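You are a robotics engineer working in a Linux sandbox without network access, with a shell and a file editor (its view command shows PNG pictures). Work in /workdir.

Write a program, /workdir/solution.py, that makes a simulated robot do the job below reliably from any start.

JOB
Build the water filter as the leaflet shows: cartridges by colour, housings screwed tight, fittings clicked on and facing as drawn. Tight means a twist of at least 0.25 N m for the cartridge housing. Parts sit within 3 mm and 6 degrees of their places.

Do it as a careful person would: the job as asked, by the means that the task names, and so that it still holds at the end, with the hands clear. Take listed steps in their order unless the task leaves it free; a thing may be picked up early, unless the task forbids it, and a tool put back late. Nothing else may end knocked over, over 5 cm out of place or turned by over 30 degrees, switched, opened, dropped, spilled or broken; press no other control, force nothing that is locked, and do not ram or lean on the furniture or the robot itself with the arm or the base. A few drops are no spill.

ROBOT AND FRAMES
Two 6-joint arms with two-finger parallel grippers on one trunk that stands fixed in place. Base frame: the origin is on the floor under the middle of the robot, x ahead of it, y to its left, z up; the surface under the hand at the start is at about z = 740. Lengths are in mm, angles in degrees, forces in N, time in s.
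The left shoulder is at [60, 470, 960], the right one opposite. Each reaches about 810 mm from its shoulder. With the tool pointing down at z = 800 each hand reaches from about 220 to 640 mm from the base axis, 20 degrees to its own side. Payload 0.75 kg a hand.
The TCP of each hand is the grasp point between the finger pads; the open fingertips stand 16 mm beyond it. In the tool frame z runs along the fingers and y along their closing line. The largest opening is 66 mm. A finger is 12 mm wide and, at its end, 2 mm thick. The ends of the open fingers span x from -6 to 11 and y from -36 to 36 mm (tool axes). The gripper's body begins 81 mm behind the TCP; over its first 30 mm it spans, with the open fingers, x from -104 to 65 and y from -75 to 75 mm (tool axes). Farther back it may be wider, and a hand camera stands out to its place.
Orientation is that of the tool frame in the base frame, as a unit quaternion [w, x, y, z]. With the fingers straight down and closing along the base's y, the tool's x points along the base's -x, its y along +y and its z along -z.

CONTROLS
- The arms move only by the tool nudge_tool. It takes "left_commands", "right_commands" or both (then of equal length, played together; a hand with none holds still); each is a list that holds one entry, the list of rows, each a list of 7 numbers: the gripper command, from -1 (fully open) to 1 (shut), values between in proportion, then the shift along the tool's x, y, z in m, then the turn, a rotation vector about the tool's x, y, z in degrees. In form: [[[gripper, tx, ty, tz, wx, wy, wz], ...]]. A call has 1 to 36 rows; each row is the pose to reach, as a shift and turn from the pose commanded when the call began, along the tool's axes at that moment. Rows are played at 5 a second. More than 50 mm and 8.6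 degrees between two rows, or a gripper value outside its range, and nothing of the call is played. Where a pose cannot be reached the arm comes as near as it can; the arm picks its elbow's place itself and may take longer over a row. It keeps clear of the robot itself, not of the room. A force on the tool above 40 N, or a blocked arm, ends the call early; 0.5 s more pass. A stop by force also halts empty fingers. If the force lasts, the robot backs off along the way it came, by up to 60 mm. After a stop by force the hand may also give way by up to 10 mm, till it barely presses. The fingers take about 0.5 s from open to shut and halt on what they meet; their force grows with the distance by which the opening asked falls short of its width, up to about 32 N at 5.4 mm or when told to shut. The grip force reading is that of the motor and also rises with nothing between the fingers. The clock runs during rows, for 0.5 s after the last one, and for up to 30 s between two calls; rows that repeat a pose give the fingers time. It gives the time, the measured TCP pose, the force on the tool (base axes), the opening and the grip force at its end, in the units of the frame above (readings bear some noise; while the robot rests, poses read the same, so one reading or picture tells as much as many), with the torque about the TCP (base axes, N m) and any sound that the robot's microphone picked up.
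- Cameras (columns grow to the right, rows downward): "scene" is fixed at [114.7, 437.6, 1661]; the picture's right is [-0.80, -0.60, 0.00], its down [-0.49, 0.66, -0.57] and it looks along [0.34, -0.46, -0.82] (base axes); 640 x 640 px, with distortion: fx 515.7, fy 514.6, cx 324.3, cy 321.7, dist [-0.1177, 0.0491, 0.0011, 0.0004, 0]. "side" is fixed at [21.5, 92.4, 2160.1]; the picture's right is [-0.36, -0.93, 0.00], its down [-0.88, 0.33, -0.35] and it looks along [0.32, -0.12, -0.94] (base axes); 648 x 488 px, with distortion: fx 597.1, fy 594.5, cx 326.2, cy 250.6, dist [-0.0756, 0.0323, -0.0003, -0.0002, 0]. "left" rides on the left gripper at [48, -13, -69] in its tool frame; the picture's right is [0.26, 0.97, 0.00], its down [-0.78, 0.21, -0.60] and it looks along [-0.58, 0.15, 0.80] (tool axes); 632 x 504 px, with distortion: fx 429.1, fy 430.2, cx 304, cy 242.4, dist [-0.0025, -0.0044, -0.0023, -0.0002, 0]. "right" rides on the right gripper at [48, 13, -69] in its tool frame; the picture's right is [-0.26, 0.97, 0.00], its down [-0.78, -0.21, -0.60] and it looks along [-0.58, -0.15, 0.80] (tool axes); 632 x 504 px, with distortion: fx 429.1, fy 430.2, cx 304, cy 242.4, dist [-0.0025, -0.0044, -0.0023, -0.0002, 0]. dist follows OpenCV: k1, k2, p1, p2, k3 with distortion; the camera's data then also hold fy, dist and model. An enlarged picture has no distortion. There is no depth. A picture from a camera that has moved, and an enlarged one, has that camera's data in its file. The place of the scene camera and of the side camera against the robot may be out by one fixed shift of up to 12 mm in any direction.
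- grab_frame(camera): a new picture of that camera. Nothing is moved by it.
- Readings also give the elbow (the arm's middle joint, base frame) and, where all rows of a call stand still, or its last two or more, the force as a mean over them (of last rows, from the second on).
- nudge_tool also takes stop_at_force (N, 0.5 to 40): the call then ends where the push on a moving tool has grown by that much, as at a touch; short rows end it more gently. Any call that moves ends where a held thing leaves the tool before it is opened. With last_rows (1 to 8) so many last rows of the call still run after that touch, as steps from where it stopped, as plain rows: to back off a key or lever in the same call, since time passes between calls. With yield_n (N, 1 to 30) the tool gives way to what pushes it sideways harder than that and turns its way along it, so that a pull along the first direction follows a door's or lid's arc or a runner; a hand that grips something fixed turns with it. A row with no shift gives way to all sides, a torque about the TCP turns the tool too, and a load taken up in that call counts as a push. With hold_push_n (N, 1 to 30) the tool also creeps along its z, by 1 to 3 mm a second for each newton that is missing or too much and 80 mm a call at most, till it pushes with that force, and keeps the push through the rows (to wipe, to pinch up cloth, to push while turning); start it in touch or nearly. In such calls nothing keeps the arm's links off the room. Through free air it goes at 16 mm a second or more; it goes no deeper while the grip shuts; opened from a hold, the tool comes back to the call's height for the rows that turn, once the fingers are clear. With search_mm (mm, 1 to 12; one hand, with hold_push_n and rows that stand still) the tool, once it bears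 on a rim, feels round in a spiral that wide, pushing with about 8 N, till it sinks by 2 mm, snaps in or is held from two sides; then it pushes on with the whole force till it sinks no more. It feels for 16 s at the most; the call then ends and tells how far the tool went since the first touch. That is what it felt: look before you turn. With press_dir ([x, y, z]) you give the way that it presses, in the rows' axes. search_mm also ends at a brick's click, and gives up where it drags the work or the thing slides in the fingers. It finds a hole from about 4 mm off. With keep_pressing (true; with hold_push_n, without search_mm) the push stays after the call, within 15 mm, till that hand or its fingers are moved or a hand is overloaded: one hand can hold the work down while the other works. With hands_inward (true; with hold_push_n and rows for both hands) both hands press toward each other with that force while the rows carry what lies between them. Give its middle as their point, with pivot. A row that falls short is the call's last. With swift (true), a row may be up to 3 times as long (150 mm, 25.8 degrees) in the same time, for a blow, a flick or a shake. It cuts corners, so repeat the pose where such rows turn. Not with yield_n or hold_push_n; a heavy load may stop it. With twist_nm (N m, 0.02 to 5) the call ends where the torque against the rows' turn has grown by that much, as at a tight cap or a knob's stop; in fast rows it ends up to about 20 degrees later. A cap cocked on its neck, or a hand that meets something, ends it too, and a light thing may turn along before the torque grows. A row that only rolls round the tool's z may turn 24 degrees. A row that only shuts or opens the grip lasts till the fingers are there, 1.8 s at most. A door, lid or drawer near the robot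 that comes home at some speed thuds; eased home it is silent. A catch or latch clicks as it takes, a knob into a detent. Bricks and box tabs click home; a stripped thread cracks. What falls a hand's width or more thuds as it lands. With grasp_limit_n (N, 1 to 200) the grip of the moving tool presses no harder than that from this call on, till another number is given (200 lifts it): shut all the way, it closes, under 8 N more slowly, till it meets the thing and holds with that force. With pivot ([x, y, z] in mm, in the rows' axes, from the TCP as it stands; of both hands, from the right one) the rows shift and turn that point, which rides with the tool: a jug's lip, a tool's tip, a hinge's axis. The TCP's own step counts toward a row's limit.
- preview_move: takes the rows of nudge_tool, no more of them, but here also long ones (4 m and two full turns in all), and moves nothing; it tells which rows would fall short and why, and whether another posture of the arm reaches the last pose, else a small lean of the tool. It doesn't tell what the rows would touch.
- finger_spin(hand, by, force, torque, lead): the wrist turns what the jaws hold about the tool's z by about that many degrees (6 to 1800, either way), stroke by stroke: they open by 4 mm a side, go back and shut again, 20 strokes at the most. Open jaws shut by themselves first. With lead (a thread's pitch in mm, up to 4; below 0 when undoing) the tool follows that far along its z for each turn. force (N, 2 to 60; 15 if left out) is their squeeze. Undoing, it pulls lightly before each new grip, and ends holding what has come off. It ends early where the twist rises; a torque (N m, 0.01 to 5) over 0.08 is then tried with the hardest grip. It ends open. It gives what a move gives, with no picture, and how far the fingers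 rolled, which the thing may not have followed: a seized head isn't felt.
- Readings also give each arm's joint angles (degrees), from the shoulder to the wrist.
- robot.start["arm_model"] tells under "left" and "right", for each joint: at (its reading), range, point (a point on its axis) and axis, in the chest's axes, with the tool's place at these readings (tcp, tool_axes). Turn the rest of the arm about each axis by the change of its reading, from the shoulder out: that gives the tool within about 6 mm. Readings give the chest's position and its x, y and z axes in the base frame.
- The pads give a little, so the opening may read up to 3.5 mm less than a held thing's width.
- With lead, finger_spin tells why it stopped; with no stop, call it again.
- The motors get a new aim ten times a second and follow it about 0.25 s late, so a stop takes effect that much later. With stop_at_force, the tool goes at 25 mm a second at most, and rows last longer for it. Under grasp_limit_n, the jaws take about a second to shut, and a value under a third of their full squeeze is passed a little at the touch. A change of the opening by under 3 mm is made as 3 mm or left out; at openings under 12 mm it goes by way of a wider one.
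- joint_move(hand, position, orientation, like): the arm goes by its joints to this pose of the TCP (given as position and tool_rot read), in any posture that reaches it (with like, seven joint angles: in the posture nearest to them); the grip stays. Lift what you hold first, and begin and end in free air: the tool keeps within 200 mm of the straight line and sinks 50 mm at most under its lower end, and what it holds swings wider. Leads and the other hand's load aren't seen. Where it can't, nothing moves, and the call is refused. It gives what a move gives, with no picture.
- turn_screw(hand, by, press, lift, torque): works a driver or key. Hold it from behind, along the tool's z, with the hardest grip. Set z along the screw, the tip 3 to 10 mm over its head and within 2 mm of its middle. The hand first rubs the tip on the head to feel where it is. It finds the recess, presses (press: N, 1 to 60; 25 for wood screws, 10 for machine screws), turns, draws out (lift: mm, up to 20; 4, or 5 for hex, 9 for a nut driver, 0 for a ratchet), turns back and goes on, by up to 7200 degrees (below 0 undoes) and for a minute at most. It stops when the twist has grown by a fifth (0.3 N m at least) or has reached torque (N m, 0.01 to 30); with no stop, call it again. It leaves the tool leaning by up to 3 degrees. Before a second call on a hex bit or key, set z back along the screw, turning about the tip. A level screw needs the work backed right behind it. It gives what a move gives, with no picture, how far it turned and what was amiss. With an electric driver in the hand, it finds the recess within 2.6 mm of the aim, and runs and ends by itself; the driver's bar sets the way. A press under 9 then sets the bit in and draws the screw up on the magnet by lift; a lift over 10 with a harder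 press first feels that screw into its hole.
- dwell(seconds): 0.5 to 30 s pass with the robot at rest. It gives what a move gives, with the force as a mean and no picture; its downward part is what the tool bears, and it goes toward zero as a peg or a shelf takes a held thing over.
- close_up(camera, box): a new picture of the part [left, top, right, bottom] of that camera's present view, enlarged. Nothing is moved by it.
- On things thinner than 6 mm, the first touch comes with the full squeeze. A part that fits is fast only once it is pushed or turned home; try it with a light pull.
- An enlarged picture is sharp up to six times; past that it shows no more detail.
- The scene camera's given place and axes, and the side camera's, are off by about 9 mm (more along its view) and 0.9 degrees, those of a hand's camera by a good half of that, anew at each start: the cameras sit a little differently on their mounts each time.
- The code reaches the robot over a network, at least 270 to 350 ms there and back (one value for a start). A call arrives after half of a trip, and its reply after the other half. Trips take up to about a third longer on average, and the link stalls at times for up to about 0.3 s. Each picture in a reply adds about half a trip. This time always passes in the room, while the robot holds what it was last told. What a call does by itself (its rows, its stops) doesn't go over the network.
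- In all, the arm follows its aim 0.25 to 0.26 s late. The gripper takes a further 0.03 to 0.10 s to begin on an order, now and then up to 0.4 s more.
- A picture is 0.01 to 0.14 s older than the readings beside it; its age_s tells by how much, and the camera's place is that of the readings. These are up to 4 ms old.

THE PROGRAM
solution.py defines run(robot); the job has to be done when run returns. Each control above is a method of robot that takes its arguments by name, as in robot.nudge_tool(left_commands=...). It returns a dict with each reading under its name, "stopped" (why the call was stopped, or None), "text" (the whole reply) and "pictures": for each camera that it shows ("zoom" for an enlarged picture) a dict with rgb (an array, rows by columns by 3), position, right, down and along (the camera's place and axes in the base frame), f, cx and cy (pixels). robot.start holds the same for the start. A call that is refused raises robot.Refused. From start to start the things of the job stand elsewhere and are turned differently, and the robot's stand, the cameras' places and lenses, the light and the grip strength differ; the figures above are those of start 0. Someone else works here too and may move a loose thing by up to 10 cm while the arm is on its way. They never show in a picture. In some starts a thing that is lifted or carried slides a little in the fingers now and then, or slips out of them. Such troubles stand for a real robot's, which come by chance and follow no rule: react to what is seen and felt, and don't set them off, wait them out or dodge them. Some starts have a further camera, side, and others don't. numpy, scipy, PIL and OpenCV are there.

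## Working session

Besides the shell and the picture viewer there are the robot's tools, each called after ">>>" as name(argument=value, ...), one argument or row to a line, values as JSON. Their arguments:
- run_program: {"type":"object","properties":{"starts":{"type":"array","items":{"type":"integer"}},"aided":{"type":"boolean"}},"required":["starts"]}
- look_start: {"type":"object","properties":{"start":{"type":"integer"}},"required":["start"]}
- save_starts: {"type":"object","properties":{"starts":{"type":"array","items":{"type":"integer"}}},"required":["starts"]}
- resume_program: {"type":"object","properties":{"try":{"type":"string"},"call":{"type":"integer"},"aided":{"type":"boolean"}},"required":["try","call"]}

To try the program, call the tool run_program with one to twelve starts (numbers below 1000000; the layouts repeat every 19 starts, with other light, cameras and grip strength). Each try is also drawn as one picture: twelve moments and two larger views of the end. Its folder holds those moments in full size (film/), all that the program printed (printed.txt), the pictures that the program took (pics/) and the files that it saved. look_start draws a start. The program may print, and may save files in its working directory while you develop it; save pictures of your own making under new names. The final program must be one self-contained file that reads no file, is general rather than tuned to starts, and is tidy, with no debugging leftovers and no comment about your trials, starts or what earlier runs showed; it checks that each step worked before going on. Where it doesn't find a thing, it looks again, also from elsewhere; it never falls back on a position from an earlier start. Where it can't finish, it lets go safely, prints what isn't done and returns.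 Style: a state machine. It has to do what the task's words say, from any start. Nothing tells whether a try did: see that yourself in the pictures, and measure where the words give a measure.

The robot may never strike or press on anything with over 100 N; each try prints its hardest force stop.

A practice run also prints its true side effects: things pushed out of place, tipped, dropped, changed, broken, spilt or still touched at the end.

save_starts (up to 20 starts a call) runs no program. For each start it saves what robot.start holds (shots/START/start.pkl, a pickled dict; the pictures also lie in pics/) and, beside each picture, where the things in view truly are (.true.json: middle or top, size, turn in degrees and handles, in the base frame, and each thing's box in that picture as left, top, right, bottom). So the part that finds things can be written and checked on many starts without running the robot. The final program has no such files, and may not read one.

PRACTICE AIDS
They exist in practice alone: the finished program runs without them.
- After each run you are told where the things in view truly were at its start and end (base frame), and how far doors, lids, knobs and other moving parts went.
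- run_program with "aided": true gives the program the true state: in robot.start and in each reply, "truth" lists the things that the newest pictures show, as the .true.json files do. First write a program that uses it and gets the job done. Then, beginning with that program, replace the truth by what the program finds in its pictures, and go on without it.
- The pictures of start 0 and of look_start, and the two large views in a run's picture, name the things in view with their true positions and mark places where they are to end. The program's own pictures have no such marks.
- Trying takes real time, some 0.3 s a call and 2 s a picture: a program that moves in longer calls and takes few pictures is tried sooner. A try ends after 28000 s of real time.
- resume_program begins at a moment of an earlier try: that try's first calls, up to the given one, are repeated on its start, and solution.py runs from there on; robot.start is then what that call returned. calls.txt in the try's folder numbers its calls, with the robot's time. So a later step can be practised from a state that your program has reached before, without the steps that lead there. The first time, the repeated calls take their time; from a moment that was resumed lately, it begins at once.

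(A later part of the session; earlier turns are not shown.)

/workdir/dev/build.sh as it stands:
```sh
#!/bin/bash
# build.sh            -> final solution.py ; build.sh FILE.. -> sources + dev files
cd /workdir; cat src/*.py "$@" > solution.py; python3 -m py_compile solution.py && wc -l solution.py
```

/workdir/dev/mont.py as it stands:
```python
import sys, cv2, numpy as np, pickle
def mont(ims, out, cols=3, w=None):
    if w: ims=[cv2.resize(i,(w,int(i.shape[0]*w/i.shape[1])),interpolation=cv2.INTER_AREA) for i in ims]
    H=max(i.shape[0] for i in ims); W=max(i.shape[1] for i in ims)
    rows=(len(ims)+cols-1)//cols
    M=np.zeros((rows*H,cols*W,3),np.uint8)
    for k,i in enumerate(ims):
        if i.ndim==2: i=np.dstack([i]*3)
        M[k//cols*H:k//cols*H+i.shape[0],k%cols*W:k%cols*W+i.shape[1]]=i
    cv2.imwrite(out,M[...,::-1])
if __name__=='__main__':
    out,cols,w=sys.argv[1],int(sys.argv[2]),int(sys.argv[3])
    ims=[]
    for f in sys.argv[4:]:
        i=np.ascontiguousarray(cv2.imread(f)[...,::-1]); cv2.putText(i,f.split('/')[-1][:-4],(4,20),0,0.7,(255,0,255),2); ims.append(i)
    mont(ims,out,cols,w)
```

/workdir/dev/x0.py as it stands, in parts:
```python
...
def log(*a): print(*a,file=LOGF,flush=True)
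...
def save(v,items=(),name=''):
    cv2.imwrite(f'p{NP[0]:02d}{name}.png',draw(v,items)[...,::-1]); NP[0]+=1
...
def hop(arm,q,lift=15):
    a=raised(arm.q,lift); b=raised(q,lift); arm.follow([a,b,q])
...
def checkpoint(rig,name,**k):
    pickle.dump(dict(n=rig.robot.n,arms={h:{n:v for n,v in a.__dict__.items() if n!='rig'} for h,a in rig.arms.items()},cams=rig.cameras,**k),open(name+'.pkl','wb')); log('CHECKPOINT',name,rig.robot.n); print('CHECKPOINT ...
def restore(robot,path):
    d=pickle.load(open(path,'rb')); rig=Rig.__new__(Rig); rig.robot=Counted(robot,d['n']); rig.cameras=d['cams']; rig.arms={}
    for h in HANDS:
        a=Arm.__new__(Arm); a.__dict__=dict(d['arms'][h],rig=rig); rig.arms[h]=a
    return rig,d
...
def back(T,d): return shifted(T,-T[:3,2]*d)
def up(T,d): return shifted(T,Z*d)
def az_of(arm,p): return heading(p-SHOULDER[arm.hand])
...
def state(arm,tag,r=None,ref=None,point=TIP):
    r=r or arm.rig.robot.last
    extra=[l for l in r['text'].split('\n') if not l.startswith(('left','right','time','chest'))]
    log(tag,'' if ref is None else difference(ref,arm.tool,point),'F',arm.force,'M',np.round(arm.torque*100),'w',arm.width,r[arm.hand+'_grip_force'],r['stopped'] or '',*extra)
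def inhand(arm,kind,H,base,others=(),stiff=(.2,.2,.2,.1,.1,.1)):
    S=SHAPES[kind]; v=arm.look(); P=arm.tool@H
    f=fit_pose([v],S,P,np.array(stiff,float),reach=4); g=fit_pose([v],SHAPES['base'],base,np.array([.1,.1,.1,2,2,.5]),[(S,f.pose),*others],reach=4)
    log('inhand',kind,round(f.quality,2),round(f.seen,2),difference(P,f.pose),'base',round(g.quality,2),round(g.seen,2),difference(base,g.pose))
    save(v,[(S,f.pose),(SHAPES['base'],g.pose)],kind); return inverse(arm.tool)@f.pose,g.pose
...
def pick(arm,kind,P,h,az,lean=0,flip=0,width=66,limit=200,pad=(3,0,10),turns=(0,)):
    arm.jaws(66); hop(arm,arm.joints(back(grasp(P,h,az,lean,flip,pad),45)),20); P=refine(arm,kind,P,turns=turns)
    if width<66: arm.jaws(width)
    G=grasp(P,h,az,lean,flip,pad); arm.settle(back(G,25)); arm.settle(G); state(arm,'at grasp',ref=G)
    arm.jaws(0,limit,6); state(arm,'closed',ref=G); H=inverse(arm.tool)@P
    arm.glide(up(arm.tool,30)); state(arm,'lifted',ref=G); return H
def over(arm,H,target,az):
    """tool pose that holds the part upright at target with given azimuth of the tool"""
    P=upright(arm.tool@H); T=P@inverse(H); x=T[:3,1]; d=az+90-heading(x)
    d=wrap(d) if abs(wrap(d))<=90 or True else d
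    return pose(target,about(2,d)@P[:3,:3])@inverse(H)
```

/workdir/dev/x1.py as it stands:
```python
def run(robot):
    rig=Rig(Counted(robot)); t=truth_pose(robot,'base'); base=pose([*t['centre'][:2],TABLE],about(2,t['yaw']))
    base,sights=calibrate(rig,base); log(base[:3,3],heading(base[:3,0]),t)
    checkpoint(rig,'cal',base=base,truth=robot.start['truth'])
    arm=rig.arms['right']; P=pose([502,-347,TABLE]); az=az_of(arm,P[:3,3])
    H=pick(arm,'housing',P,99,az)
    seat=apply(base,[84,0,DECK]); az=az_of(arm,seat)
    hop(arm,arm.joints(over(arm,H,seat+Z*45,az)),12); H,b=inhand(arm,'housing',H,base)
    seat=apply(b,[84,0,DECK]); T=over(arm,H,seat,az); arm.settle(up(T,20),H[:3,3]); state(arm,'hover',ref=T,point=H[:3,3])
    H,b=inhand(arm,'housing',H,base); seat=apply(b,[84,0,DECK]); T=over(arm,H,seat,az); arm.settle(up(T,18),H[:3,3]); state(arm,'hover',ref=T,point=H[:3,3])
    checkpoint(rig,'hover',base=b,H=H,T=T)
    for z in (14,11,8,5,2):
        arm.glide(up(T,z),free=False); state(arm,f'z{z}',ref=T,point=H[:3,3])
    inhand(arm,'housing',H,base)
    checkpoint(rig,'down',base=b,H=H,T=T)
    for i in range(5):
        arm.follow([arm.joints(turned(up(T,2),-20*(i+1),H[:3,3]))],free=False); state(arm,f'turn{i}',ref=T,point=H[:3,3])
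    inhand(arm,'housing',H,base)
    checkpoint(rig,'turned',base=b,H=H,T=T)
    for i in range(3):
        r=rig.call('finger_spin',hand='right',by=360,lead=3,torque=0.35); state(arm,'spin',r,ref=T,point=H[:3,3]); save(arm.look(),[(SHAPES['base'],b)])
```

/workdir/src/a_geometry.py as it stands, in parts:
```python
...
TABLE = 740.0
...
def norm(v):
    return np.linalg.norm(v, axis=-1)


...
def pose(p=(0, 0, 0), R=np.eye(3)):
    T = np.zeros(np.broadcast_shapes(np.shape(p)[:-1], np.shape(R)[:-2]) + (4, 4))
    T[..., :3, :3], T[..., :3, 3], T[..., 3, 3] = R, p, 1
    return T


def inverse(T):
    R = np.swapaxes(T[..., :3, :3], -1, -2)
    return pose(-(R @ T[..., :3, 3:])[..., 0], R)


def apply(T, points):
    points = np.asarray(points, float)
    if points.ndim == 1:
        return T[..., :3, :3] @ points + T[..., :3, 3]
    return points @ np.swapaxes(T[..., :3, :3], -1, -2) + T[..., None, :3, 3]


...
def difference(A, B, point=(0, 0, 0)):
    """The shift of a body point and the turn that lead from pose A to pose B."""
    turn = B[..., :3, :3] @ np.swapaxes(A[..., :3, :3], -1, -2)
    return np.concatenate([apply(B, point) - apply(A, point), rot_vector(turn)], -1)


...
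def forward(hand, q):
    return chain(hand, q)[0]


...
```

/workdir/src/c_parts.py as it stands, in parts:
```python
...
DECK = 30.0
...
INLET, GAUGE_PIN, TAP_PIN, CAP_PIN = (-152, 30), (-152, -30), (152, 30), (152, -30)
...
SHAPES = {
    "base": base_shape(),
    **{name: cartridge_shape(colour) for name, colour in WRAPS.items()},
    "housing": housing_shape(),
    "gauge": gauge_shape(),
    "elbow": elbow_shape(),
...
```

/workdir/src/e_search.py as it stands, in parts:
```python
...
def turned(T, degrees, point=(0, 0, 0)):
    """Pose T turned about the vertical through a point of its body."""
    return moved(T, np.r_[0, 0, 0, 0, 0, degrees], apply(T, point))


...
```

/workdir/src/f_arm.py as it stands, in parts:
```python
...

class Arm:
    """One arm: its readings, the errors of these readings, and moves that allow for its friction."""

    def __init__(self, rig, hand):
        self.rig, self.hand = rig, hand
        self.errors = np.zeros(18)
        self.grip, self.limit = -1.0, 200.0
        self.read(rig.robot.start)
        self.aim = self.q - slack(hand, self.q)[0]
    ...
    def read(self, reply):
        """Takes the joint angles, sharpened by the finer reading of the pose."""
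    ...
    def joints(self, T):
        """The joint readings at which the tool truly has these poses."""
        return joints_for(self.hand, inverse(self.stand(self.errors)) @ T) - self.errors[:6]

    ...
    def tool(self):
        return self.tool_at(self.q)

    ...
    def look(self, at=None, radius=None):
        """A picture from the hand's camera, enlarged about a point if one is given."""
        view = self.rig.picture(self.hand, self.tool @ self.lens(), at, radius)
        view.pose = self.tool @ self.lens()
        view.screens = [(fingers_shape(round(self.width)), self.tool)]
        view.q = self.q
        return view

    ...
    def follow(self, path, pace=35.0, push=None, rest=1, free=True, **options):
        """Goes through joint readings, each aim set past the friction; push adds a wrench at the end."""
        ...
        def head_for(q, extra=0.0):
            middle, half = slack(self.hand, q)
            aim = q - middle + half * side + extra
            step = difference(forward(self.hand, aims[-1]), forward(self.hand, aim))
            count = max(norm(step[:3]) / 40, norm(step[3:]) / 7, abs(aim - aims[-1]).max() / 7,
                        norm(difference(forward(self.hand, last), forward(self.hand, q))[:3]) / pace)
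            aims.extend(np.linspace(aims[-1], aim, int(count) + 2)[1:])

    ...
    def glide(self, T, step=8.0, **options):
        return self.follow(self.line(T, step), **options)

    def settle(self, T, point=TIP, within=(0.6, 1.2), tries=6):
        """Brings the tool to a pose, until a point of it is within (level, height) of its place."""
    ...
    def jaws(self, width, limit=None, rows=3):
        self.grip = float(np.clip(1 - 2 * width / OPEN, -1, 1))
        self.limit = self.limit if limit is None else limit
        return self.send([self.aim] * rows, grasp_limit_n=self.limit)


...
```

```bash
cd /workdir && python3 - <<'E'
s=open('src/f_arm.py').read()
old=s[s.index("            step = difference(forward(self.hand, aims[-1])"):s.index("            aims.extend(")]
new='''            count = max(stride(self.hand, aims[-1], aim, 42), stride(self.hand, last, q, pace))
'''
s=s.replace(old,new)
s=s.replace('''class Arm:''','''def stride(hand, a, b, pace):
    """How many rows a move of the joints takes, at so many mm to the row."""
    T = forward(hand, np.linspace(a, b, 9))
    steps = difference(T[:-1], T[1:]) * 8
    return max(norm(steps[:, :3]).max() / pace, norm(steps[:, 3:]).max() / 7.5, abs(b - a).max() / 9)


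class Arm:''')
open('src/f_arm.py','w').write(s)
E
cat runs/010_start1/log.txt; dev/build.sh dev/x0.py dev/x1.py
```

```text
left [61.8 25.6 74.5 -5.  61.8 31.4] fit [np.float64(0.98), np.float64(0.97), np.float64(0.98)] 0.98 0.92 [ -0.2  15.6 -12.    0.5   3.    3.8]
left [ 64.8  11.6 118.5 -78.6  25.9  -7.8] fit [np.float64(0.95), np.float64(0.95), np.float64(0.48)] 0.95 0.77 [-3.  -7.5  1.8 -1.5  0.3 -1.2]
left [  77.6   56.7   26.   -47.2   91.5 -104.9] fit [np.float64(0.94), np.float64(0.85), np.float64(0.43)] 0.94 0.96 [ 1.1  1.5 -1.1  0.1 -0.1 -0.3]
left [  88.4   38.9   88.   -83.4   63.1 -109.7] fit [np.float64(0.99)] 0.99 0.71 [ 1.9  1.5  0.1  0.1 -0.1  0.3]
left [  30.2   56.3   28.8   29.8   88.4 -116.2] fit [np.float64(0.84)] 0.84 0.84 [ 1.  -2.5 -0.4 -0.4  0.2  0.2]
left [ 33.7  17.5 119.1  94.7  43.4 -24. ] fit [np.float64(0.96)] 0.96 0.97 [ 1.3 -0.9 -0.5 -0.2 -0.2 -0.2]
left [19.8 52.1 61.8 73.4 76.  91. ] fit [np.float64(0.74)] 0.72 0.66 [ 5.4  8.5  5.2  0.4 -0.3 -0.3]
left [ 52.1  51.3  35.   10.9  74.3 109. ] fit [np.float64(0.91)] 0.91 0.62 [ 0.4  0.7 -0.2  0.2 -0.7 -0. ]
[2.2 6.4 5.4 0.9 0.9 1. ] [-1.8 -0.2 -0.4 -1.7 -1.2 -2.7  1.8  1.8 -2.3  0.3 -0.2  0.1 -0.1 -0.1 -2.   0.1  0.2  0. ]
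right [ 35.2  -3.7 118.7  20.6  42.3  17. ] fit [np.float64(0.55), np.float64(0.72), np.float64(0.88)] 0.95 0.83 [-32.4 -13.1  15.7   1.8  -0.2  -1.9]
right [ -2.1  14.5 135.5  88.4  66.9 -19.2] fit [np.float64(0.38), np.float64(0.39), np.float64(0.41)] 0.41 0.64 [-17.7 -16.3  -3.7  -0.3  -2.1   1.2]
969 solution.py
```

>>> run_program(
  starts=[1],
  aided=true,
)

```text
start 1: the program crashed; ended at 106 s after 35 calls; force stops 0; side effects: none; picture: runs/011_start1/film.png
truly, at the start (base frame, mm): water filter base middle [475.0, -112.0, 770.0], turned -86.0 degrees; housing seal middle [562.0, 333.0, 766.0], turned -103.0 degrees; sediment cartridge middle [334.0, 100.0, 782.0], turned 41.0 degrees; cartridge plug middle [616.0, 71.0, 750.0], turned 173.0 degrees; housing seal middle [547.0, 267.0, 766.0], turned -103.0 degrees; carbon cartridge middle [278.0, 32.0, 782.0], turned -9.0 degrees; cartridge plug middle [395.0, 271.0, 750.0], turned 67.0 degrees; housing seal middle [531.0, 201.0, 766.0], turned -103.0 degrees; resin cartridge middle [367.0, 174.0, 782.0], turned -112.0 degrees; cartridge plug middle [351.0, -23.0, 750.0], turned -143.0 degrees; inlet strainer middle [307.0, 203.0, 751.0], turned -156.0 degrees; chrome collar middle [320.0, -436.0, 744.0], turned 66.0 degrees; chrome collar middle [290.0, -268.0, 744.0], turned -60.0 degrees; cartridge housing middle [603.0, -371.0, 768.0], turned -92.0 degrees; cartridge housing middle [655.0, -497.0, 768.0], turned -160.0 degrees; cartridge housing middle [502.0, -347.0, 796.0], turned -96.0 degrees
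truly, at the end (base frame, mm): water filter base middle [475.0, -112.0, 770.0], turned -86.0 degrees; housing seal middle [562.0, 333.0, 766.0], turned -103.0 degrees; sediment cartridge middle [334.0, 100.0, 782.0], turned 41.0 degrees; cartridge plug middle [616.0, 71.0, 750.0], turned 173.0 degrees; housing seal middle [547.0, 267.0, 766.0], turned -103.0 degrees; carbon cartridge middle [278.0, 32.0, 782.0], turned -9.0 degrees; cartridge plug middle [395.0, 271.0, 750.0], turned 67.0 degrees; housing seal middle [531.0, 201.0, 766.0], turned -103.0 degrees; resin cartridge middle [367.0, 174.0, 782.0], turned -112.0 degrees; cartridge plug middle [351.0, -23.0, 750.0], turned -143.0 degrees; inlet strainer middle [307.0, 203.0, 751.0], turned -156.0 degrees; chrome collar middle [320.0, -436.0, 744.0], turned 66.0 degrees; chrome collar middle [290.0, -268.0, 744.0], turned -60.0 degrees; cartridge housing middle [603.0, -371.0, 768.0], turned -92.0 degrees; cartridge housing middle [655.0, -497.0, 768.0], turned -160.0 degrees; cartridge housing middle [502.0, -347.0, 796.0], turned -96.0 degrees
Traceback (most recent call last):
  File "solution.py", line 952, in run
    checkpoint(rig,'cal',base=base,truth=robot.start['truth'])
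    ~~~~~~~~~~^^^^^^^^^^^^^^^^^^^^^^^^^^^^^^^^^^^^^^^^^^^^^^^^
  File "solution.py", line 910, in checkpoint
    pickle.dump(dict(n=rig.robot.n,arms={h:{n:v for n,v in a.__dict__.items() if n!='rig'} for h,a in rig.arms.items()},cams=rig.cameras,**k),open(name+'.pkl','wb')); log('CHECKPOINT',name,rig.robot.n); print('CHECKPOINT',name,rig.robot.n)
    ~~~~~~~~~~~^^^^^^^^^^^^^^^^^^^^^^^^^^^^^^^^^^^^^^^^^^^^^^^^^^^^^^^^^^^^^^^^^^^^^^^^^^^^^^^^^^^^^^^^^^^^^^^^^^^^^^^^^^^^^^^^^^^^^^^^^^^^^^^^^^^^^^^^^^^^^^^^^^^^^^
_pickle.PicklingError: Can't pickle <class '<run_path>.View'>: import of module '<run_path>' failed
```

```bash
cd /workdir && cat >> dev/x0.py <<'E'
import sys,types
np.set_printoptions(legacy='1.25')
def register():
    m=types.ModuleType('<run_path>'); m.__dict__.update(globals()); sys.modules['<run_path>']=m
E
sed -i 's/^def run(robot):/def run(robot):\n    register()/' dev/x1.py; tail -11 runs/011_start1/log.txt | sed 's/np.float64//g'; dev/build.sh dev/x0.py dev/x1.py
```

```text
[0.9 1.4 1.  0.8 1.  1.1] [ 0.7  0.1 -0.6 -1.7 -1.2 -2.6  2.2  1.6 -3.4  0.3 -0.2  0.1  0.   0.  -0.8  0.1  0.2 -0. ]
right [ 25.1  -0.3 111.4  17.4  58.5 -44.7] fit [(0.38), (0.4), (0.42)] 0.41 1.0 [11.  40.9 -4.3  5.4 -2.9  3. ]
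right [  10.7   44.7   50.8   26.2  100.  -110.8] fit [(0.46), (0.39), (0.23)] 0.5 0.86 [-2.4  3.6 19.1  0.8 -2.5  3.8]
right [  56.    52.3   23.   -30.9  114.4 -106.1] fit [(0.87), (0.87), (0.87)] 0.87 0.64 [-19.   11.8   5.4   2.3   3.1   4.2]
right [  59.4   19.2   81.4  -33.1   74.8 -113.5] fit [(0.81), (0.81), (0.43)] 0.81 0.82 [-8.1 -1.5 -2.5  2.   0.9 -1.3]
right [ 87.5  11.8 140.6 -97.5  62.7 -80.9] fit [(0.99), (0.5), (0.45)] 0.99 0.78 [-7.8 -4.9 -4.7 -0.8  0.5 -0.9]
right [ -3.9   9.5 132.8  86.8  54.5  90.2] fit [(0.91)] 0.91 0.74 [ 3.2 -6.9 -0.6  0.6  0.8  0.4]
right [ 24.6  47.8  45.7  27.8  93.6 119.5] fit [(0.89)] 0.89 0.52 [-1.8 -2.6 -1.5  0.1  0.7 -0.1]
right [ 73.   25.2  84.9 -31.7  73.7 110.6] fit [(0.98)] 0.98 0.75 [ 0.6 -0.6 -1.4 -0.5 -0.2 -0.5]
[1.1 1.1 1.6 0.8 1.2 1.2] [ 0.3  0.2 -0.4 -3.2  1.1  2.9 -1.  -4.8  8.8 -0.7 -0.4  0.2  0.   2.5 -0.1 -0.3 -0.1  0. ]
[ 477.5 -116.7  740. ] -86.30695930192667 {'name': 'water filter base', 'centre': [475.0, -112.0, 770.0], 'size': [360.0, 116.0, 61.0], 'yaw': -86.0, 'tilt': 0, 'foot_top_z': [740.0, 801.0]}
974 solution.py
```

>>> run_program(
  starts=[1],
  aided=true,
)

```text
start 1: the program ran to its end; ended at 312 s after 70 calls; force stops 0; side effects: none; picture: runs/012_start1/film.png
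truly, at the start (base frame, mm): water filter base middle [475.0, -112.0, 770.0], turned -86.0 degrees; housing seal middle [562.0, 333.0, 766.0], turned -103.0 degrees; sediment cartridge middle [334.0, 100.0, 782.0], turned 41.0 degrees; cartridge plug middle [616.0, 71.0, 750.0], turned 173.0 degrees; housing seal middle [547.0, 267.0, 766.0], turned -103.0 degrees; carbon cartridge middle [278.0, 32.0, 782.0], turned -9.0 degrees; cartridge plug middle [395.0, 271.0, 750.0], turned 67.0 degrees; housing seal middle [531.0, 201.0, 766.0], turned -103.0 degrees; resin cartridge middle [367.0, 174.0, 782.0], turned -112.0 degrees; cartridge plug middle [351.0, -23.0, 750.0], turned -143.0 degrees; inlet strainer middle [307.0, 203.0, 751.0], turned -156.0 degrees; chrome collar middle [320.0, -436.0, 744.0], turned 66.0 degrees; chrome collar middle [290.0, -268.0, 744.0], turned -60.0 degrees; cartridge housing middle [603.0, -371.0, 768.0], turned -92.0 degrees; cartridge housing middle [655.0, -497.0, 768.0], turned -160.0 degrees; cartridge housing middle [502.0, -347.0, 796.0], turned -96.0 degrees
truly, at the end (base frame, mm): water filter base middle [475.0, -112.0, 770.0], turned -86.0 degrees; housing seal middle [562.0, 333.0, 766.0], turned -103.0 degrees; sediment cartridge middle [334.0, 100.0, 782.0], turned 41.0 degrees; cartridge plug middle [616.0, 71.0, 750.0], turned 173.0 degrees; housing seal middle [547.0, 267.0, 766.0], turned -103.0 degrees; carbon cartridge middle [278.0, 32.0, 782.0], turned -9.0 degrees; cartridge plug middle [395.0, 271.0, 750.0], turned 67.0 degrees; housing seal middle [531.0, 201.0, 766.0], turned -103.0 degrees; resin cartridge middle [367.0, 174.0, 782.0], turned -112.0 degrees; cartridge plug middle [351.0, -23.0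, 750.0], turned -143.0 degrees; inlet strainer middle [307.0, 203.0, 751.0], turned -156.0 degrees; chrome collar middle [320.0, -436.0, 744.0], turned 66.0 degrees; chrome collar middle [290.0, -268.0, 744.0], turned -60.0 degrees; cartridge housing middle [603.0, -371.0, 768.0], turned -92.0 degrees; cartridge housing middle [655.0, -497.0, 768.0], turned -160.0 degrees; cartridge housing middle [482.0, -196.0, 831.0], turned -79.0 degrees
CHECKPOINT cal 35
CHECKPOINT hover 52
CHECKPOINT down 58
CHECKPOINT turned 64
```

```bash
cd /workdir && sed -n '/CHECKPOINT cal/,$p' runs/012_start1/log.txt | cut -c1-420; python3 dev/mont.py v/a.png 4 480 runs/012_start1/p0*.png
```

```text
CHECKPOINT cal 35
refine housing 0.68 0.76 [-0.7 -5.4 -1.3 -0.  -0.   0. ]
at grasp [-0.2 -0.1 -0.4 -0.1  0.   0.3] F [ 1.7 -0.6  2.1] M [-3. 11.  0.] w 65.9 0.0 
closed [-0.5 -0.3 -1.   0.   0.   0.3] F [ 0.6  0.6 11. ] M [-23.  25.  -2.] w 55.2 31.4 
lifted [-2.7 -0.9 26.3 -0.1  0.6  0.7] F [-0.5  0.7 -5.5] M [  0. -18.   0.] w 55.2 32.1 
inhand housing 0.79 0.91 [ 0.7  0.3 -0.1  0.1 -0.2  0. ] base 0.94 0.19 [-0.  -0.7  0.1  0.1 -0.2  0.2]
hover [ 0.2  0.4 19.3  0.1 -0.1  0. ] F [ 9.7  5.8 -2.1] M [-1. 10.  1.] w 55.2 31.5 
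inhand housing 0.82 0.91 [-0.1 -0.   0.1  0.   0.   0. ] base 0.9 0.17 [-0.4 -0.5 -0.4  0.1 -0.   0.2]
hover [-0.2  0.1 17.3 -0.2 -0.1  0. ] F [-0.9 -0.1  0.3] M [-5. 11. -1.] w 55.2 32.5 
CHECKPOINT hover 52
z14 [-0.5 -0.7 13.9 -0.1  0.1  0. ] F [2.9 1.8 2. ] M [-6.  9.  3.] w 55.2 32.4 
z11 [-0.3 -0.5 11.6 -0.   0.1  0. ] F [1.9 1.9 1.4] M [-7.  4.  0.] w 55.2 32.3 
z8 [-0.5 -0.2 10.4 -0.   0.2  0.1] F [ 1.  -0.9  8.7] M [-25.  22.   4.] w 55.2 31.7 
z5 [-0.3 -0.  10.3  0.   0.1  0.1] F [ 0.1 -1.  12.1] M [-18.  31.   2.] w 55.2 31.9 
z2 [ 0.2  0.2 10.2  0.1 -0.1  0.1] F [-0.5 -0.7 18.5] M [-20.  34.   1.] w 55.2 31.8 
inhand housing 0.82 0.91 [ 0.3 -0.1 -0.  -0.  -0.2  0. ] base 0.91 0.16 [-0.1 -0.4 -0.8  0.  -0.1  0.1]
CHECKPOINT down 58
turn0 [  0.3   0.3   9.8   0.1  -0.1 -19.8] F [-3.9 -2.7 17.1] M [-10.  23.  10.] w 55.2 32.0 
turn1 [  0.4   0.2   9.7   0.1  -0.  -39.3] F [-0.1  0.  18.7] M [-57.  28.  13.] w 55.2 32.0 
turn2 [  0.3   0.    9.4   0.1   0.  -59.3] F [ 0.8  0.7 16.6] M [-45.  39.  10.] w 55.2 31.4 
turn3 [  0.4   0.3   9.2   0.2   0.  -79.8] F [-0.4  0.2 17.7] M [-34.  58.   7.] w 55.2 32.5 
turn4 [  0.2   0.3   8.8   0.2   0.1 -99.7] F [ 1.4 -0.6 16.9] M [-19.  59.  10.] w 55.2 32.4 
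inhand housing 0.83 0.91 [-0.3 -0.6  0.2 -0.4  0.2  0. ] base 1.0 0.08 [-0.2 -0.2 -0.6 -0.   0.1 -0.1]
CHECKPOINT turned 64
spin [  -0.3    3.4   15.3   -2.1   -0.4 -149.9] F [0.7 0.1 0.3] M [-12.   9.   4.] w 65.8 0.1  fingers rolled: 242.0 strokes: 4
spin [  -7.2   -4.3   10.1   -2.4    0.7 -149.9] F [7.6 3.7 0.3] M [-3. 14. -1.] w 65.9 0.0  fingers rolled: 360.0 strokes: 3
spin [  -4.9   -7.4   19.8   -3.4    1.2 -174.1] F [-2.5 -1.6  0.8] M [ 15. -12.  -4.] w 65.9 0.1 the force on the tool changed by as much as was asked; the commanded pose is now the measured one stopped: the force on the tool changed by as much as was asked; the commanded pose is now the measured one fingers rolled: 2.0 strokes: 2
```

View /workdir/v/a.png

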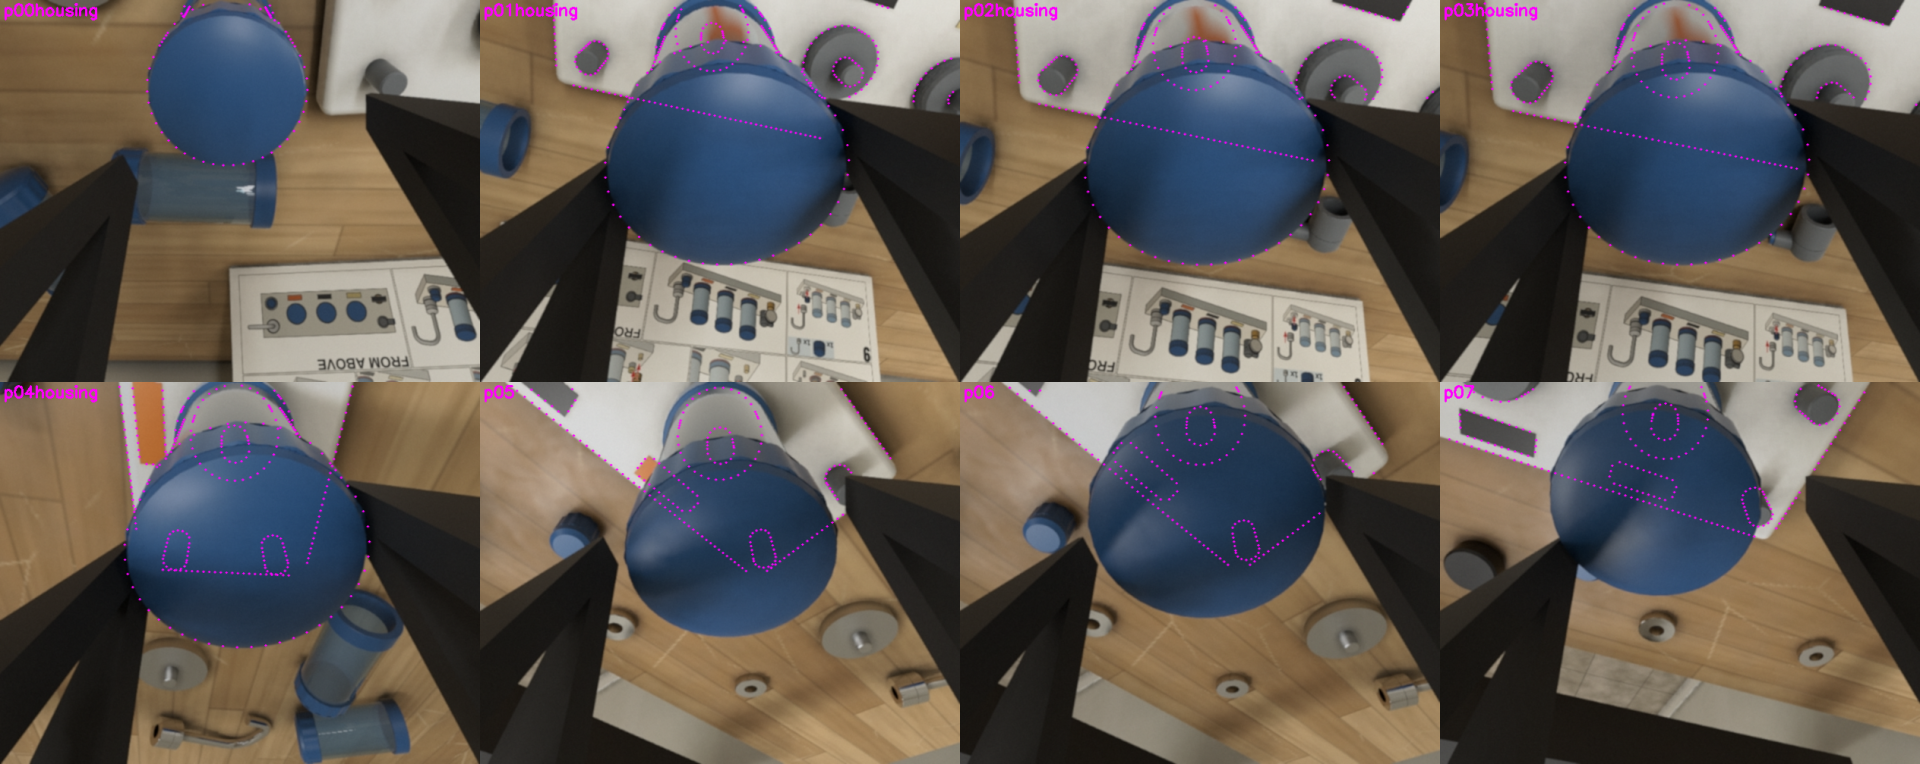

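```bash
cd /workdir && cat > dev/x1.py <<'E'
def run(robot):
    register(); rig,d=restore(robot,'/workdir/runs/012_start1/turned.pkl'); arm=rig.arms['right']; H,T,b=d['H'],d['T'],d['base']; p=H[:3,3]
    tot=100; z=9
    for stroke in range(3):
        arm.jaws(66); arm.glide(turned(up(T,z+2),120,p)) if stroke==0 else [arm.glide(turned(up(T,z+2),a,p)) for a in (0,120)]
        arm.settle(turned(up(T,z),120,p)); arm.jaws(0,200,5); state(arm,'grip',ref=T,point=p); a=120
        while a>-140:
            s=60 if tot<620 else 10; a-=s; tot+=s
            arm.glide(turned(up(T,z-4),a,p),free=False,push=np.array([0,0,0,0,0,0.])); state(arm,f'{tot} {a}',ref=T,point=p)
            if tot>800 or arm.torque[2]>1.3: break
        z=difference(T,arm.tool,p)[2]
        if tot>800 or arm.torque[2]>1.3: break
    checkpoint(rig,'tight',base=b,H=H,T=T)
    G=arm.tool
    for F in (4,8,12,16,22):
        arm.follow([arm.joints(G)],push=np.array([-F,0,0,0,-F*.0,0.])); state(arm,f'side {F}',ref=G)
    arm.follow([arm.joints(G)],free=False); state(arm,'relax',ref=G)
    for F in (5,10,15,22):
        arm.follow([arm.joints(G)],push=np.array([0,0,-F,0,0,0.])); state(arm,f'down {F}',ref=G)
    for F in (5,10,15,22):
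        arm.follow([arm.joints(G)],push=np.array([0,0,F,0,0,0.])); state(arm,f'up {F}',ref=G)
    arm.follow([arm.joints(G)],free=False); state(arm,'relax',ref=G)
    arm.jaws(66); arm.glide(up(arm.tool,80)); save(arm.look(),[(SHAPES['base'],b)])
E
dev/build.sh dev/x0.py dev/x1.py; sed -n 60,68p runs/012_start1/calls.txt
```

```text
975 solution.py
60 150.1 s nudge_tool
61 151.9 s nudge_tool
62 153.7 s nudge_tool
63 155.5 s nudge_tool
64 155.8 s grab_frame
65 215.0 s finger_spin
66 215.3 s grab_frame
67 260.6 s finger_spin
68 260.9 s grab_frame
```

>>> resume_program(
  try="012_start1",
  call=64,
)

```text
start 1: the program ran to its end; ended at 353 s after 76 calls; force stops 0; side effects: none; picture: runs/013_start1/film.png
truly, at the start (base frame, mm): water filter base middle [475.0, -112.0, 770.0], turned -86.0 degrees; housing seal middle [562.0, 333.0, 766.0], turned -103.0 degrees; sediment cartridge middle [334.0, 100.0, 782.0], turned 41.0 degrees; cartridge plug middle [616.0, 71.0, 750.0], turned 173.0 degrees; housing seal middle [547.0, 267.0, 766.0], turned -103.0 degrees; carbon cartridge middle [278.0, 32.0, 782.0], turned -9.0 degrees; cartridge plug middle [395.0, 271.0, 750.0], turned 67.0 degrees; housing seal middle [531.0, 201.0, 766.0], turned -103.0 degrees; resin cartridge middle [367.0, 174.0, 782.0], turned -112.0 degrees; cartridge plug middle [351.0, -23.0, 750.0], turned -143.0 degrees; inlet strainer middle [307.0, 203.0, 751.0], turned -156.0 degrees; chrome collar middle [320.0, -436.0, 744.0], turned 66.0 degrees; chrome collar middle [290.0, -268.0, 744.0], turned -60.0 degrees; cartridge housing middle [603.0, -371.0, 768.0], turned -92.0 degrees; cartridge housing middle [655.0, -497.0, 768.0], turned -160.0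 degrees; cartridge housing middle [502.0, -347.0, 796.0], turned -96.0 degrees
truly, at the end (base frame, mm): water filter base middle [446.0, -129.0, 770.0], turned -95.0 degrees; housing seal middle [562.0, 333.0, 766.0], turned -103.0 degrees; sediment cartridge middle [334.0, 100.0, 782.0], turned 41.0 degrees; cartridge plug middle [616.0, 71.0, 750.0], turned 173.0 degrees; housing seal middle [547.0, 267.0, 766.0], turned -103.0 degrees; carbon cartridge middle [278.0, 32.0, 782.0], turned -9.0 degrees; cartridge plug middle [395.0, 271.0, 750.0], turned 67.0 degrees; housing seal middle [531.0, 201.0, 766.0], turned -103.0 degrees; resin cartridge middle [367.0, 174.0, 782.0], turned -112.0 degrees; cartridge plug middle [351.0, -23.0, 750.0], turned -143.0 degrees; inlet strainer middle [307.0, 203.0, 751.0], turned -156.0 degrees; chrome collar middle [320.0, -436.0, 744.0], turned 66.0 degrees; chrome collar middle [290.0, -268.0, 744.0], turned -60.0 degrees; cartridge housing middle [603.0, -371.0, 768.0], turned -92.0 degrees; cartridge housing middle [655.0, -497.0, 768.0], turned -160.0 degrees; cartridge housing middle [438.0, -213.0, 831.0], turned -88.0 degrees
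CHECKPOINT tight 122
```

```bash
cd /workdir && cat runs/013_start1/log.txt | cut -c1-200
```

```text
grip [  0.8  -1.1  11.3  -0.1   0.3 120. ] F [ 1.8  0.  -2.2] M [-1. 21.  0.] w 54.7 32.6 
160 60 [ 0.7 -0.7 10.2 -0.1 -0.3 59.7] F [-7.4 -7.9  7.9] M [-11.  37.   2.] w 54.7 31.7 
220 0 [-0.3 -0.6  9.5 -0.1 -0.1 -0. ] F [-11.9  -9.4   8.9] M [3. 5. 6.] w 54.7 32.2 
280 -60 [  0.3   0.6   8.8   0.2  -0.2 -59.6] F [ 1.6  0.7 16.7] M [-50.  27.  14.] w 54.7 31.5 
340 -120 [   1.     1.4    8.1    0.3    0.1 -119.8] F [ 1.  -0.3 16.6] M [-36.  53.  12.] w 54.6 31.7 
400 -180 [   1.8    1.1    7.4    0.3    0.8 -177.5] F [ 1.3  2.3 13.3] M [-46. -14.  17.] w 54.4 31.1 
grip [ -0.8  -0.    7.3  -0.    0.1 119.8] F [-2.5 -0.8  3.7] M [-41.  31.  -2.] w 55.0 32.0 
460 60 [ 0.8  1.   6.5 -0.1 -0.4 60.5] F [-8.6 -5.5  3.4] M [-7. 18.  7.] w 55.0 32.2 
520 0 [ 1.4  0.4  6.   0.1 -0.3  0.8] F [-7.6 -3.1  5. ] M [-48. -36.   6.] w 55.0 31.8 
580 -60 [  2.   -0.3   5.    0.4  -0.3 -59.8] F [ 4.   1.3 14.1] M [-46.  37.   8.] w 55.0 31.9 
640 -120 [   0.3   -0.9    4.4   -0.     0.  -119.7] F [ 3.   0.9 12.6] M [-19.  47.  10.] w 55.0 32.3 
650 -130 [   0.2   -0.9    4.3   -0.1    0.  -129.5] F [ 2.2 -0.2 11.3] M [-12.  32.  12.] w 55.0 32.1 
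660 -140 [   0.2   -0.5    4.3   -0.1    0.1 -139.6] F [-0.6 -1.9 11. ] M [-4.  9.  8.] w 55.0 31.8 
grip [ -0.6   0.7   5.6  -0.1  -0.1 120.3] F [5.2 1.7 0. ] M [ 31. -12.   0.] w 54.6 32.4 
670 110 [ -0.5   0.9   5.1   0.   -0.1 110.4] F [-9.5 -5.7  6.6] M [-49.  42.   6.] w 54.6 31.9 
680 100 [  0.    1.1   4.7   0.   -0.1 100.5] F [-11.9  -6.4   8. ] M [-24.  25.   2.] w 54.6 32.1 
690 90 [ 0.1  1.3  4.7 -0.  -0.2 90.4] F [-4.8 -2.8  8.6] M [-28.  42.   6.] w 54.6 32.1 
700 80 [ 0.2  1.1  4.5 -0.  -0.2 80.6] F [-6.6 -2.5  9.6] M [-25.  42.   9.] w 54.6 31.6 
710 70 [ 0.6  1.3  4.5 -0.1 -0.3 71. ] F [-2.8 -0.5 10.1] M [-18.  60.  24.] w 54.6 31.6 
720 60 [ 0.8  1.5  4.4  0.  -0.5 61.4] F [-3.5 -1.3  9.7] M [-7. 48. 38.] w 54.6 31.5 
730 50 [ 1.1  1.6  4.3  0.1 -0.6 54.2] F [-3.7 -0.7  9.3] M [-11.  10. 105.] w 54.6 32.3 
740 40 [ 0.7  0.9  3.4 -0.1 -0.1 43. ] F [-9.4 -5.2  4.3] M [ -4. -22.  66.] w 55.0 32.0 
750 30 [ 0.8  0.3  2.6 -0.2 -0.1 34.2] F [-7.5 -4.4  5.7] M [  1. -23. 102.] w 54.4 31.6 
760 20 [ 1.6  0.9  2.  -0.1 -0.3 23.1] F [0.6 0.6 7.1] M [-4. -5. 76.] w 55.2 31.7 
770 10 [ 2.   1.2  1.5 -0.  -0.4 12.7] F [2.  2.2 8.5] M [-23.   9.  66.] w 54.4 31.4 
780 0 [ 5.1  3.4  1.8  0.3 -1.   4.9] F [1.6 1.5 1.3] M [  5. -25. 113.] w 54.7 31.9 
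790 -10 [ 5.8  2.9  1.9  0.3 -0.9 -6.4] F [11.4  6.5  4.6] M [-23.  -7.  91.] w 54.1 30.4 
800 -20 [  3.1   0.2   2.1   0.2  -0.4 -19.3] F [ 9.7  5.5 -0.1] M [  7. -10.  23.] w 51.8 31.2 
810 -30 [  6.6  -3.4   2.3   0.2  -0.8 -30.3] F [14.8  5.9  0.6] M [-17.  11.  -1.] w 48.2 30.0 
CHECKPOINT tight 122
side 4 [-3.3  0.3  1.4 -0.4  0.5 -0.3] F [ 8.2 -2.4  0.2] M [ 47. -26. -13.] w 47.8 30.5 
side 8 [ 3.3 -0.1  0.  -0.1 -0.4 -0.1] F [4.  2.2 1.4] M [-15.  15.   0.] w 0.0 24.6 stopped in row 5 (right hand): the held thing left the tool; the commanded pose is now the measured one stopped in 
side 12 [-24.8  15.6   5.5  -1.2   2.1   3.5] F [12.2  1.2  1.5] M [-4. -6. 15.] w 0.0 25.2 
side 16 [-34.   24.9  -1.3  -1.9   3.1   4.8] F [ 8.7 -1.3  7.5] M [-10.   0.  17.] w 0.0 25.0 
side 22 [-54.6  36.9  -6.   -2.8   5.6   6.9] F [9.4 2.4 5.6] M [-8.  2. 14.] w 0.0 24.6 
relax [-1.  -2.9 -3.4 -0.3  0.5  0.1] F [ 1.7  0.6 -3. ] M [-8. 16. -5.] w 0.0 24.7 
down 5 [-1.5 -0.6 -2.4 -0.1  0.2  0.1] F [ 1.5  1.2 -2.3] M [  7. -15.   1.] w 0.0 24.8 
down 10 [-3.3 -1.1 -3.7 -0.3  0.5  0.2] F [5.4 3.2 0.3] M [-8. 11.  0.] w 0.0 24.7 
down 15 [-2.6 -2.7 -3.8 -0.5  0.5 -0.1] F [1.6 1.1 0.7] M [ 5. -8. -3.] w 0.0 25.3 
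down 22 [ -7.9  -6.6 -22.7  -1.7   2.7   0.1] F [-0.4 -0.2  1.8] M [ 12. -14.  -1.] w 0.0 25.2 
up 5 [ 0.9  2.8  2.7  0.6 -0.4 -0.1] F [ 0.2  1.  -3.9] M [  4. -12.  -2.] w 0.0 25.0 
up 10 [ 0.5  0.  -2.2 -0.2  0.   0. ] F [3.8 1.9 0.2] M [-8.  9.  0.] w 0.0 25.4 
up 15 [ 3.5  1.9 13.8  1.  -1.2 -0.2] F [-0.4 -0.4 -3.7] M [  7. -11.   0.] w 0.0 25.1 
up 22 [ 3.2  4.3  3.1  0.6 -1.   0.1] F [-1.8 -1.8 -3.7] M [ 1. -4.  1.] w 0.0 24.6 
relax [-1.6 -0.2 -3.  -0.2  0.3 -0.1] F [1.2 0.6 2.2] M [  5. -17.  -5.] w 0.0 24.9 
```

```bash
cd /workdir
cat >> dev/x0.py <<'E'
def insert(arm,kind,H,base,local,travel,others=(),forces=(4,8,12,18,25),az=None):
    seat=apply(base,local); az=az_of(arm,seat) if az is None else az; p=H[:3,3]
    hop(arm,arm.joints(over(arm,H,seat+Z*(travel+30),az)),12); H,b=inhand(arm,kind,H,base,others)
    T=over(arm,H,apply(b,local),az); arm.settle(up(T,travel+8),H[:3,3])
    H,b=inhand(arm,kind,H,b,others); p=H[:3,3]; T=over(arm,H,apply(b,local),az); arm.settle(up(T,travel+3),p,(.5,1)); state(arm,'hover',ref=T,point=p)
    for z in np.r_[np.arange(travel-2,0,-4),0]:
        arm.glide(up(T,z),free=False); state(arm,f'z{z:.0f}',ref=T,point=p)
    for F in forces:
        arm.follow([arm.joints(T)],push=np.array([0,0,-F,0,0,0.])); state(arm,f'push{F}',ref=T,point=p)
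    H2,b=inhand(arm,kind,H,b,others); log('part in base',(inverse(b)@arm.tool@H2)[:3,3]-local)
    return T,H2,b
def pull(arm,T,H,forces=(4,8)):
    G=arm.tool
    for F in forces:
        arm.follow([arm.joints(G)],push=np.array([0,0,F,0,0,0.])); state(arm,f'pull{F}',ref=T,point=H[:3,3])
    arm.follow([arm.joints(G)],free=False)
def release(arm,w=66,d=40):
    arm.follow([arm.q],free=False); arm.jaws(w); arm.glide(back(arm.tool,d)); arm.jaws(66)
E
cat > dev/x1.py <<'E'
def run(robot):
    register(); rig,d=restore(robot,'/workdir/runs/012_start1/cal.pkl'); base=d['base']; arm=rig.arms['left']
    rig.arms['right'].follow([np.array([20,-25,105,0,90,10.])])
    P=pose([562,333,764]); H=pick(arm,'seal',P,3,-13,20,width=63,limit=2,pad=(3,0,14.5)); save(arm.look(),[(SHAPES['seal'],arm.tool@H)])
    for F in (4,8,16,200,4): arm.jaws(0,F,6); state(arm,f'limit {F}'); save(arm.look(),[(SHAPES['seal'],arm.tool@H)])
    checkpoint(rig,'seal',base=base,H=H)
    T,H,base=insert(arm,'seal',H,base,np.array([-84,0,DECK]),14.6,forces=(3,6)); release(arm,63); save(arm.look(),[(SHAPES['seal'],base@pose([-84,0,DECK]))])
    checkpoint(rig,'sealed',base=base)
    P=pose([334,100,TABLE]); H=pick(arm,'sediment',P,68,az_of(arm,P[:3,3]),20,width=50)
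    T,H,base=insert(arm,'sediment',H,base,np.array([-84,0,DECK+14.6]),16.2); pull(arm,T,H); release(arm,50)
    checkpoint(rig,'cart',base=base); O=[(SHAPES['sediment'],base@pose([-84,0,DECK+14.6]))]
    P=pose([395,271,TABLE]); H=pick(arm,'plug',P,14,az_of(arm,P[:3,3]),28,width=40,pad=(3,0,12))
    T,H,base=insert(arm,'plug',H,base,np.array([-84,0,DECK+14.6+84.8-9.8]),9.8,O); pull(arm,T,H); release(arm,40)
    checkpoint(rig,'plug',base=base)
    P=pose([307,203,TABLE]); H=pick(arm,'strainer',P,17,az_of(arm,P[:3,3]),20,width=36,pad=(3,0,12))
    T,H,base=insert(arm,'strainer',H,base,np.array([*INLET,DECK+14.8-13.3]),13.3,O); pull(arm,T,H); release(arm,36)
    checkpoint(rig,'strainer',base=base)
E
dev/build.sh dev/x0.py dev/x1.py
```

```text
987 solution.py
```

>>> resume_program(
  try="012_start1",
  call=35,
)

```text
start 1: the program ran to its end; ended at 457 s after 176 calls; force stops 6, the hardest at 55 N; side effects: none; picture: runs/014_start1/film.png
truly, at the start (base frame, mm): water filter base middle [475.0, -112.0, 770.0], turned -86.0 degrees; housing seal middle [562.0, 333.0, 766.0], turned -103.0 degrees; sediment cartridge middle [334.0, 100.0, 782.0], turned 41.0 degrees; cartridge plug middle [616.0, 71.0, 750.0], turned 173.0 degrees; housing seal middle [547.0, 267.0, 766.0], turned -103.0 degrees; carbon cartridge middle [278.0, 32.0, 782.0], turned -9.0 degrees; cartridge plug middle [395.0, 271.0, 750.0], turned 67.0 degrees; housing seal middle [531.0, 201.0, 766.0], turned -103.0 degrees; resin cartridge middle [367.0, 174.0, 782.0], turned -112.0 degrees; cartridge plug middle [351.0, -23.0, 750.0], turned -143.0 degrees; inlet strainer middle [307.0, 203.0, 751.0], turned -156.0 degrees; chrome collar middle [320.0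, -436.0, 744.0], turned 66.0 degrees; chrome collar middle [290.0, -268.0, 744.0], turned -60.0 degrees; cartridge housing middle [603.0, -371.0, 768.0], turned -92.0 degrees; cartridge housing middle [655.0, -497.0, 768.0], turned -160.0 degrees; cartridge housing middle [502.0, -347.0, 796.0], turned -96.0 degrees
truly, at the end (base frame, mm): water filter base middle [476.0, -113.0, 770.0], turned -86.0 degrees; housing seal middle [562.0, 336.0, 766.0], turned -104.0 degrees; sediment cartridge middle [470.0, -29.0, 827.0], turned 51.0 degrees; cartridge plug middle [616.0, 71.0, 750.0], turned 173.0 degrees; housing seal middle [547.0, 267.0, 766.0], turned -103.0 degrees; carbon cartridge middle [278.0, 32.0, 782.0], turned -9.0 degrees; cartridge plug middle [444.0, 356.0, 750.0], turned 68.0 degrees; housing seal middle [531.0, 201.0, 766.0], turned -103.0 degrees; resin cartridge middle [367.0, 174.0, 782.0], turned -112.0 degrees; cartridge plug middle [351.0, -23.0, 750.0], turned -143.0 degrees; inlet strainer middle [495.0, 41.0, 783.0], turned -154.0 degrees; chrome collar middle [320.0, -436.0, 744.0], turned 66.0 degrees; chrome collar middle [290.0, -268.0, 744.0], turned -60.0 degrees; cartridge housing middle [603.0, -371.0, 768.0], turned -92.0 degrees; cartridge housing middle [655.0, -497.0, 768.0], turned -160.0 degrees; cartridge housing middle [502.0, -347.0, 796.0], turned -96.0 degrees
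CHECKPOINT seal 61
CHECKPOINT sealed 89
CHECKPOINT cart 128
CHECKPOINT plug 179
CHECKPOINT strainer 211
```

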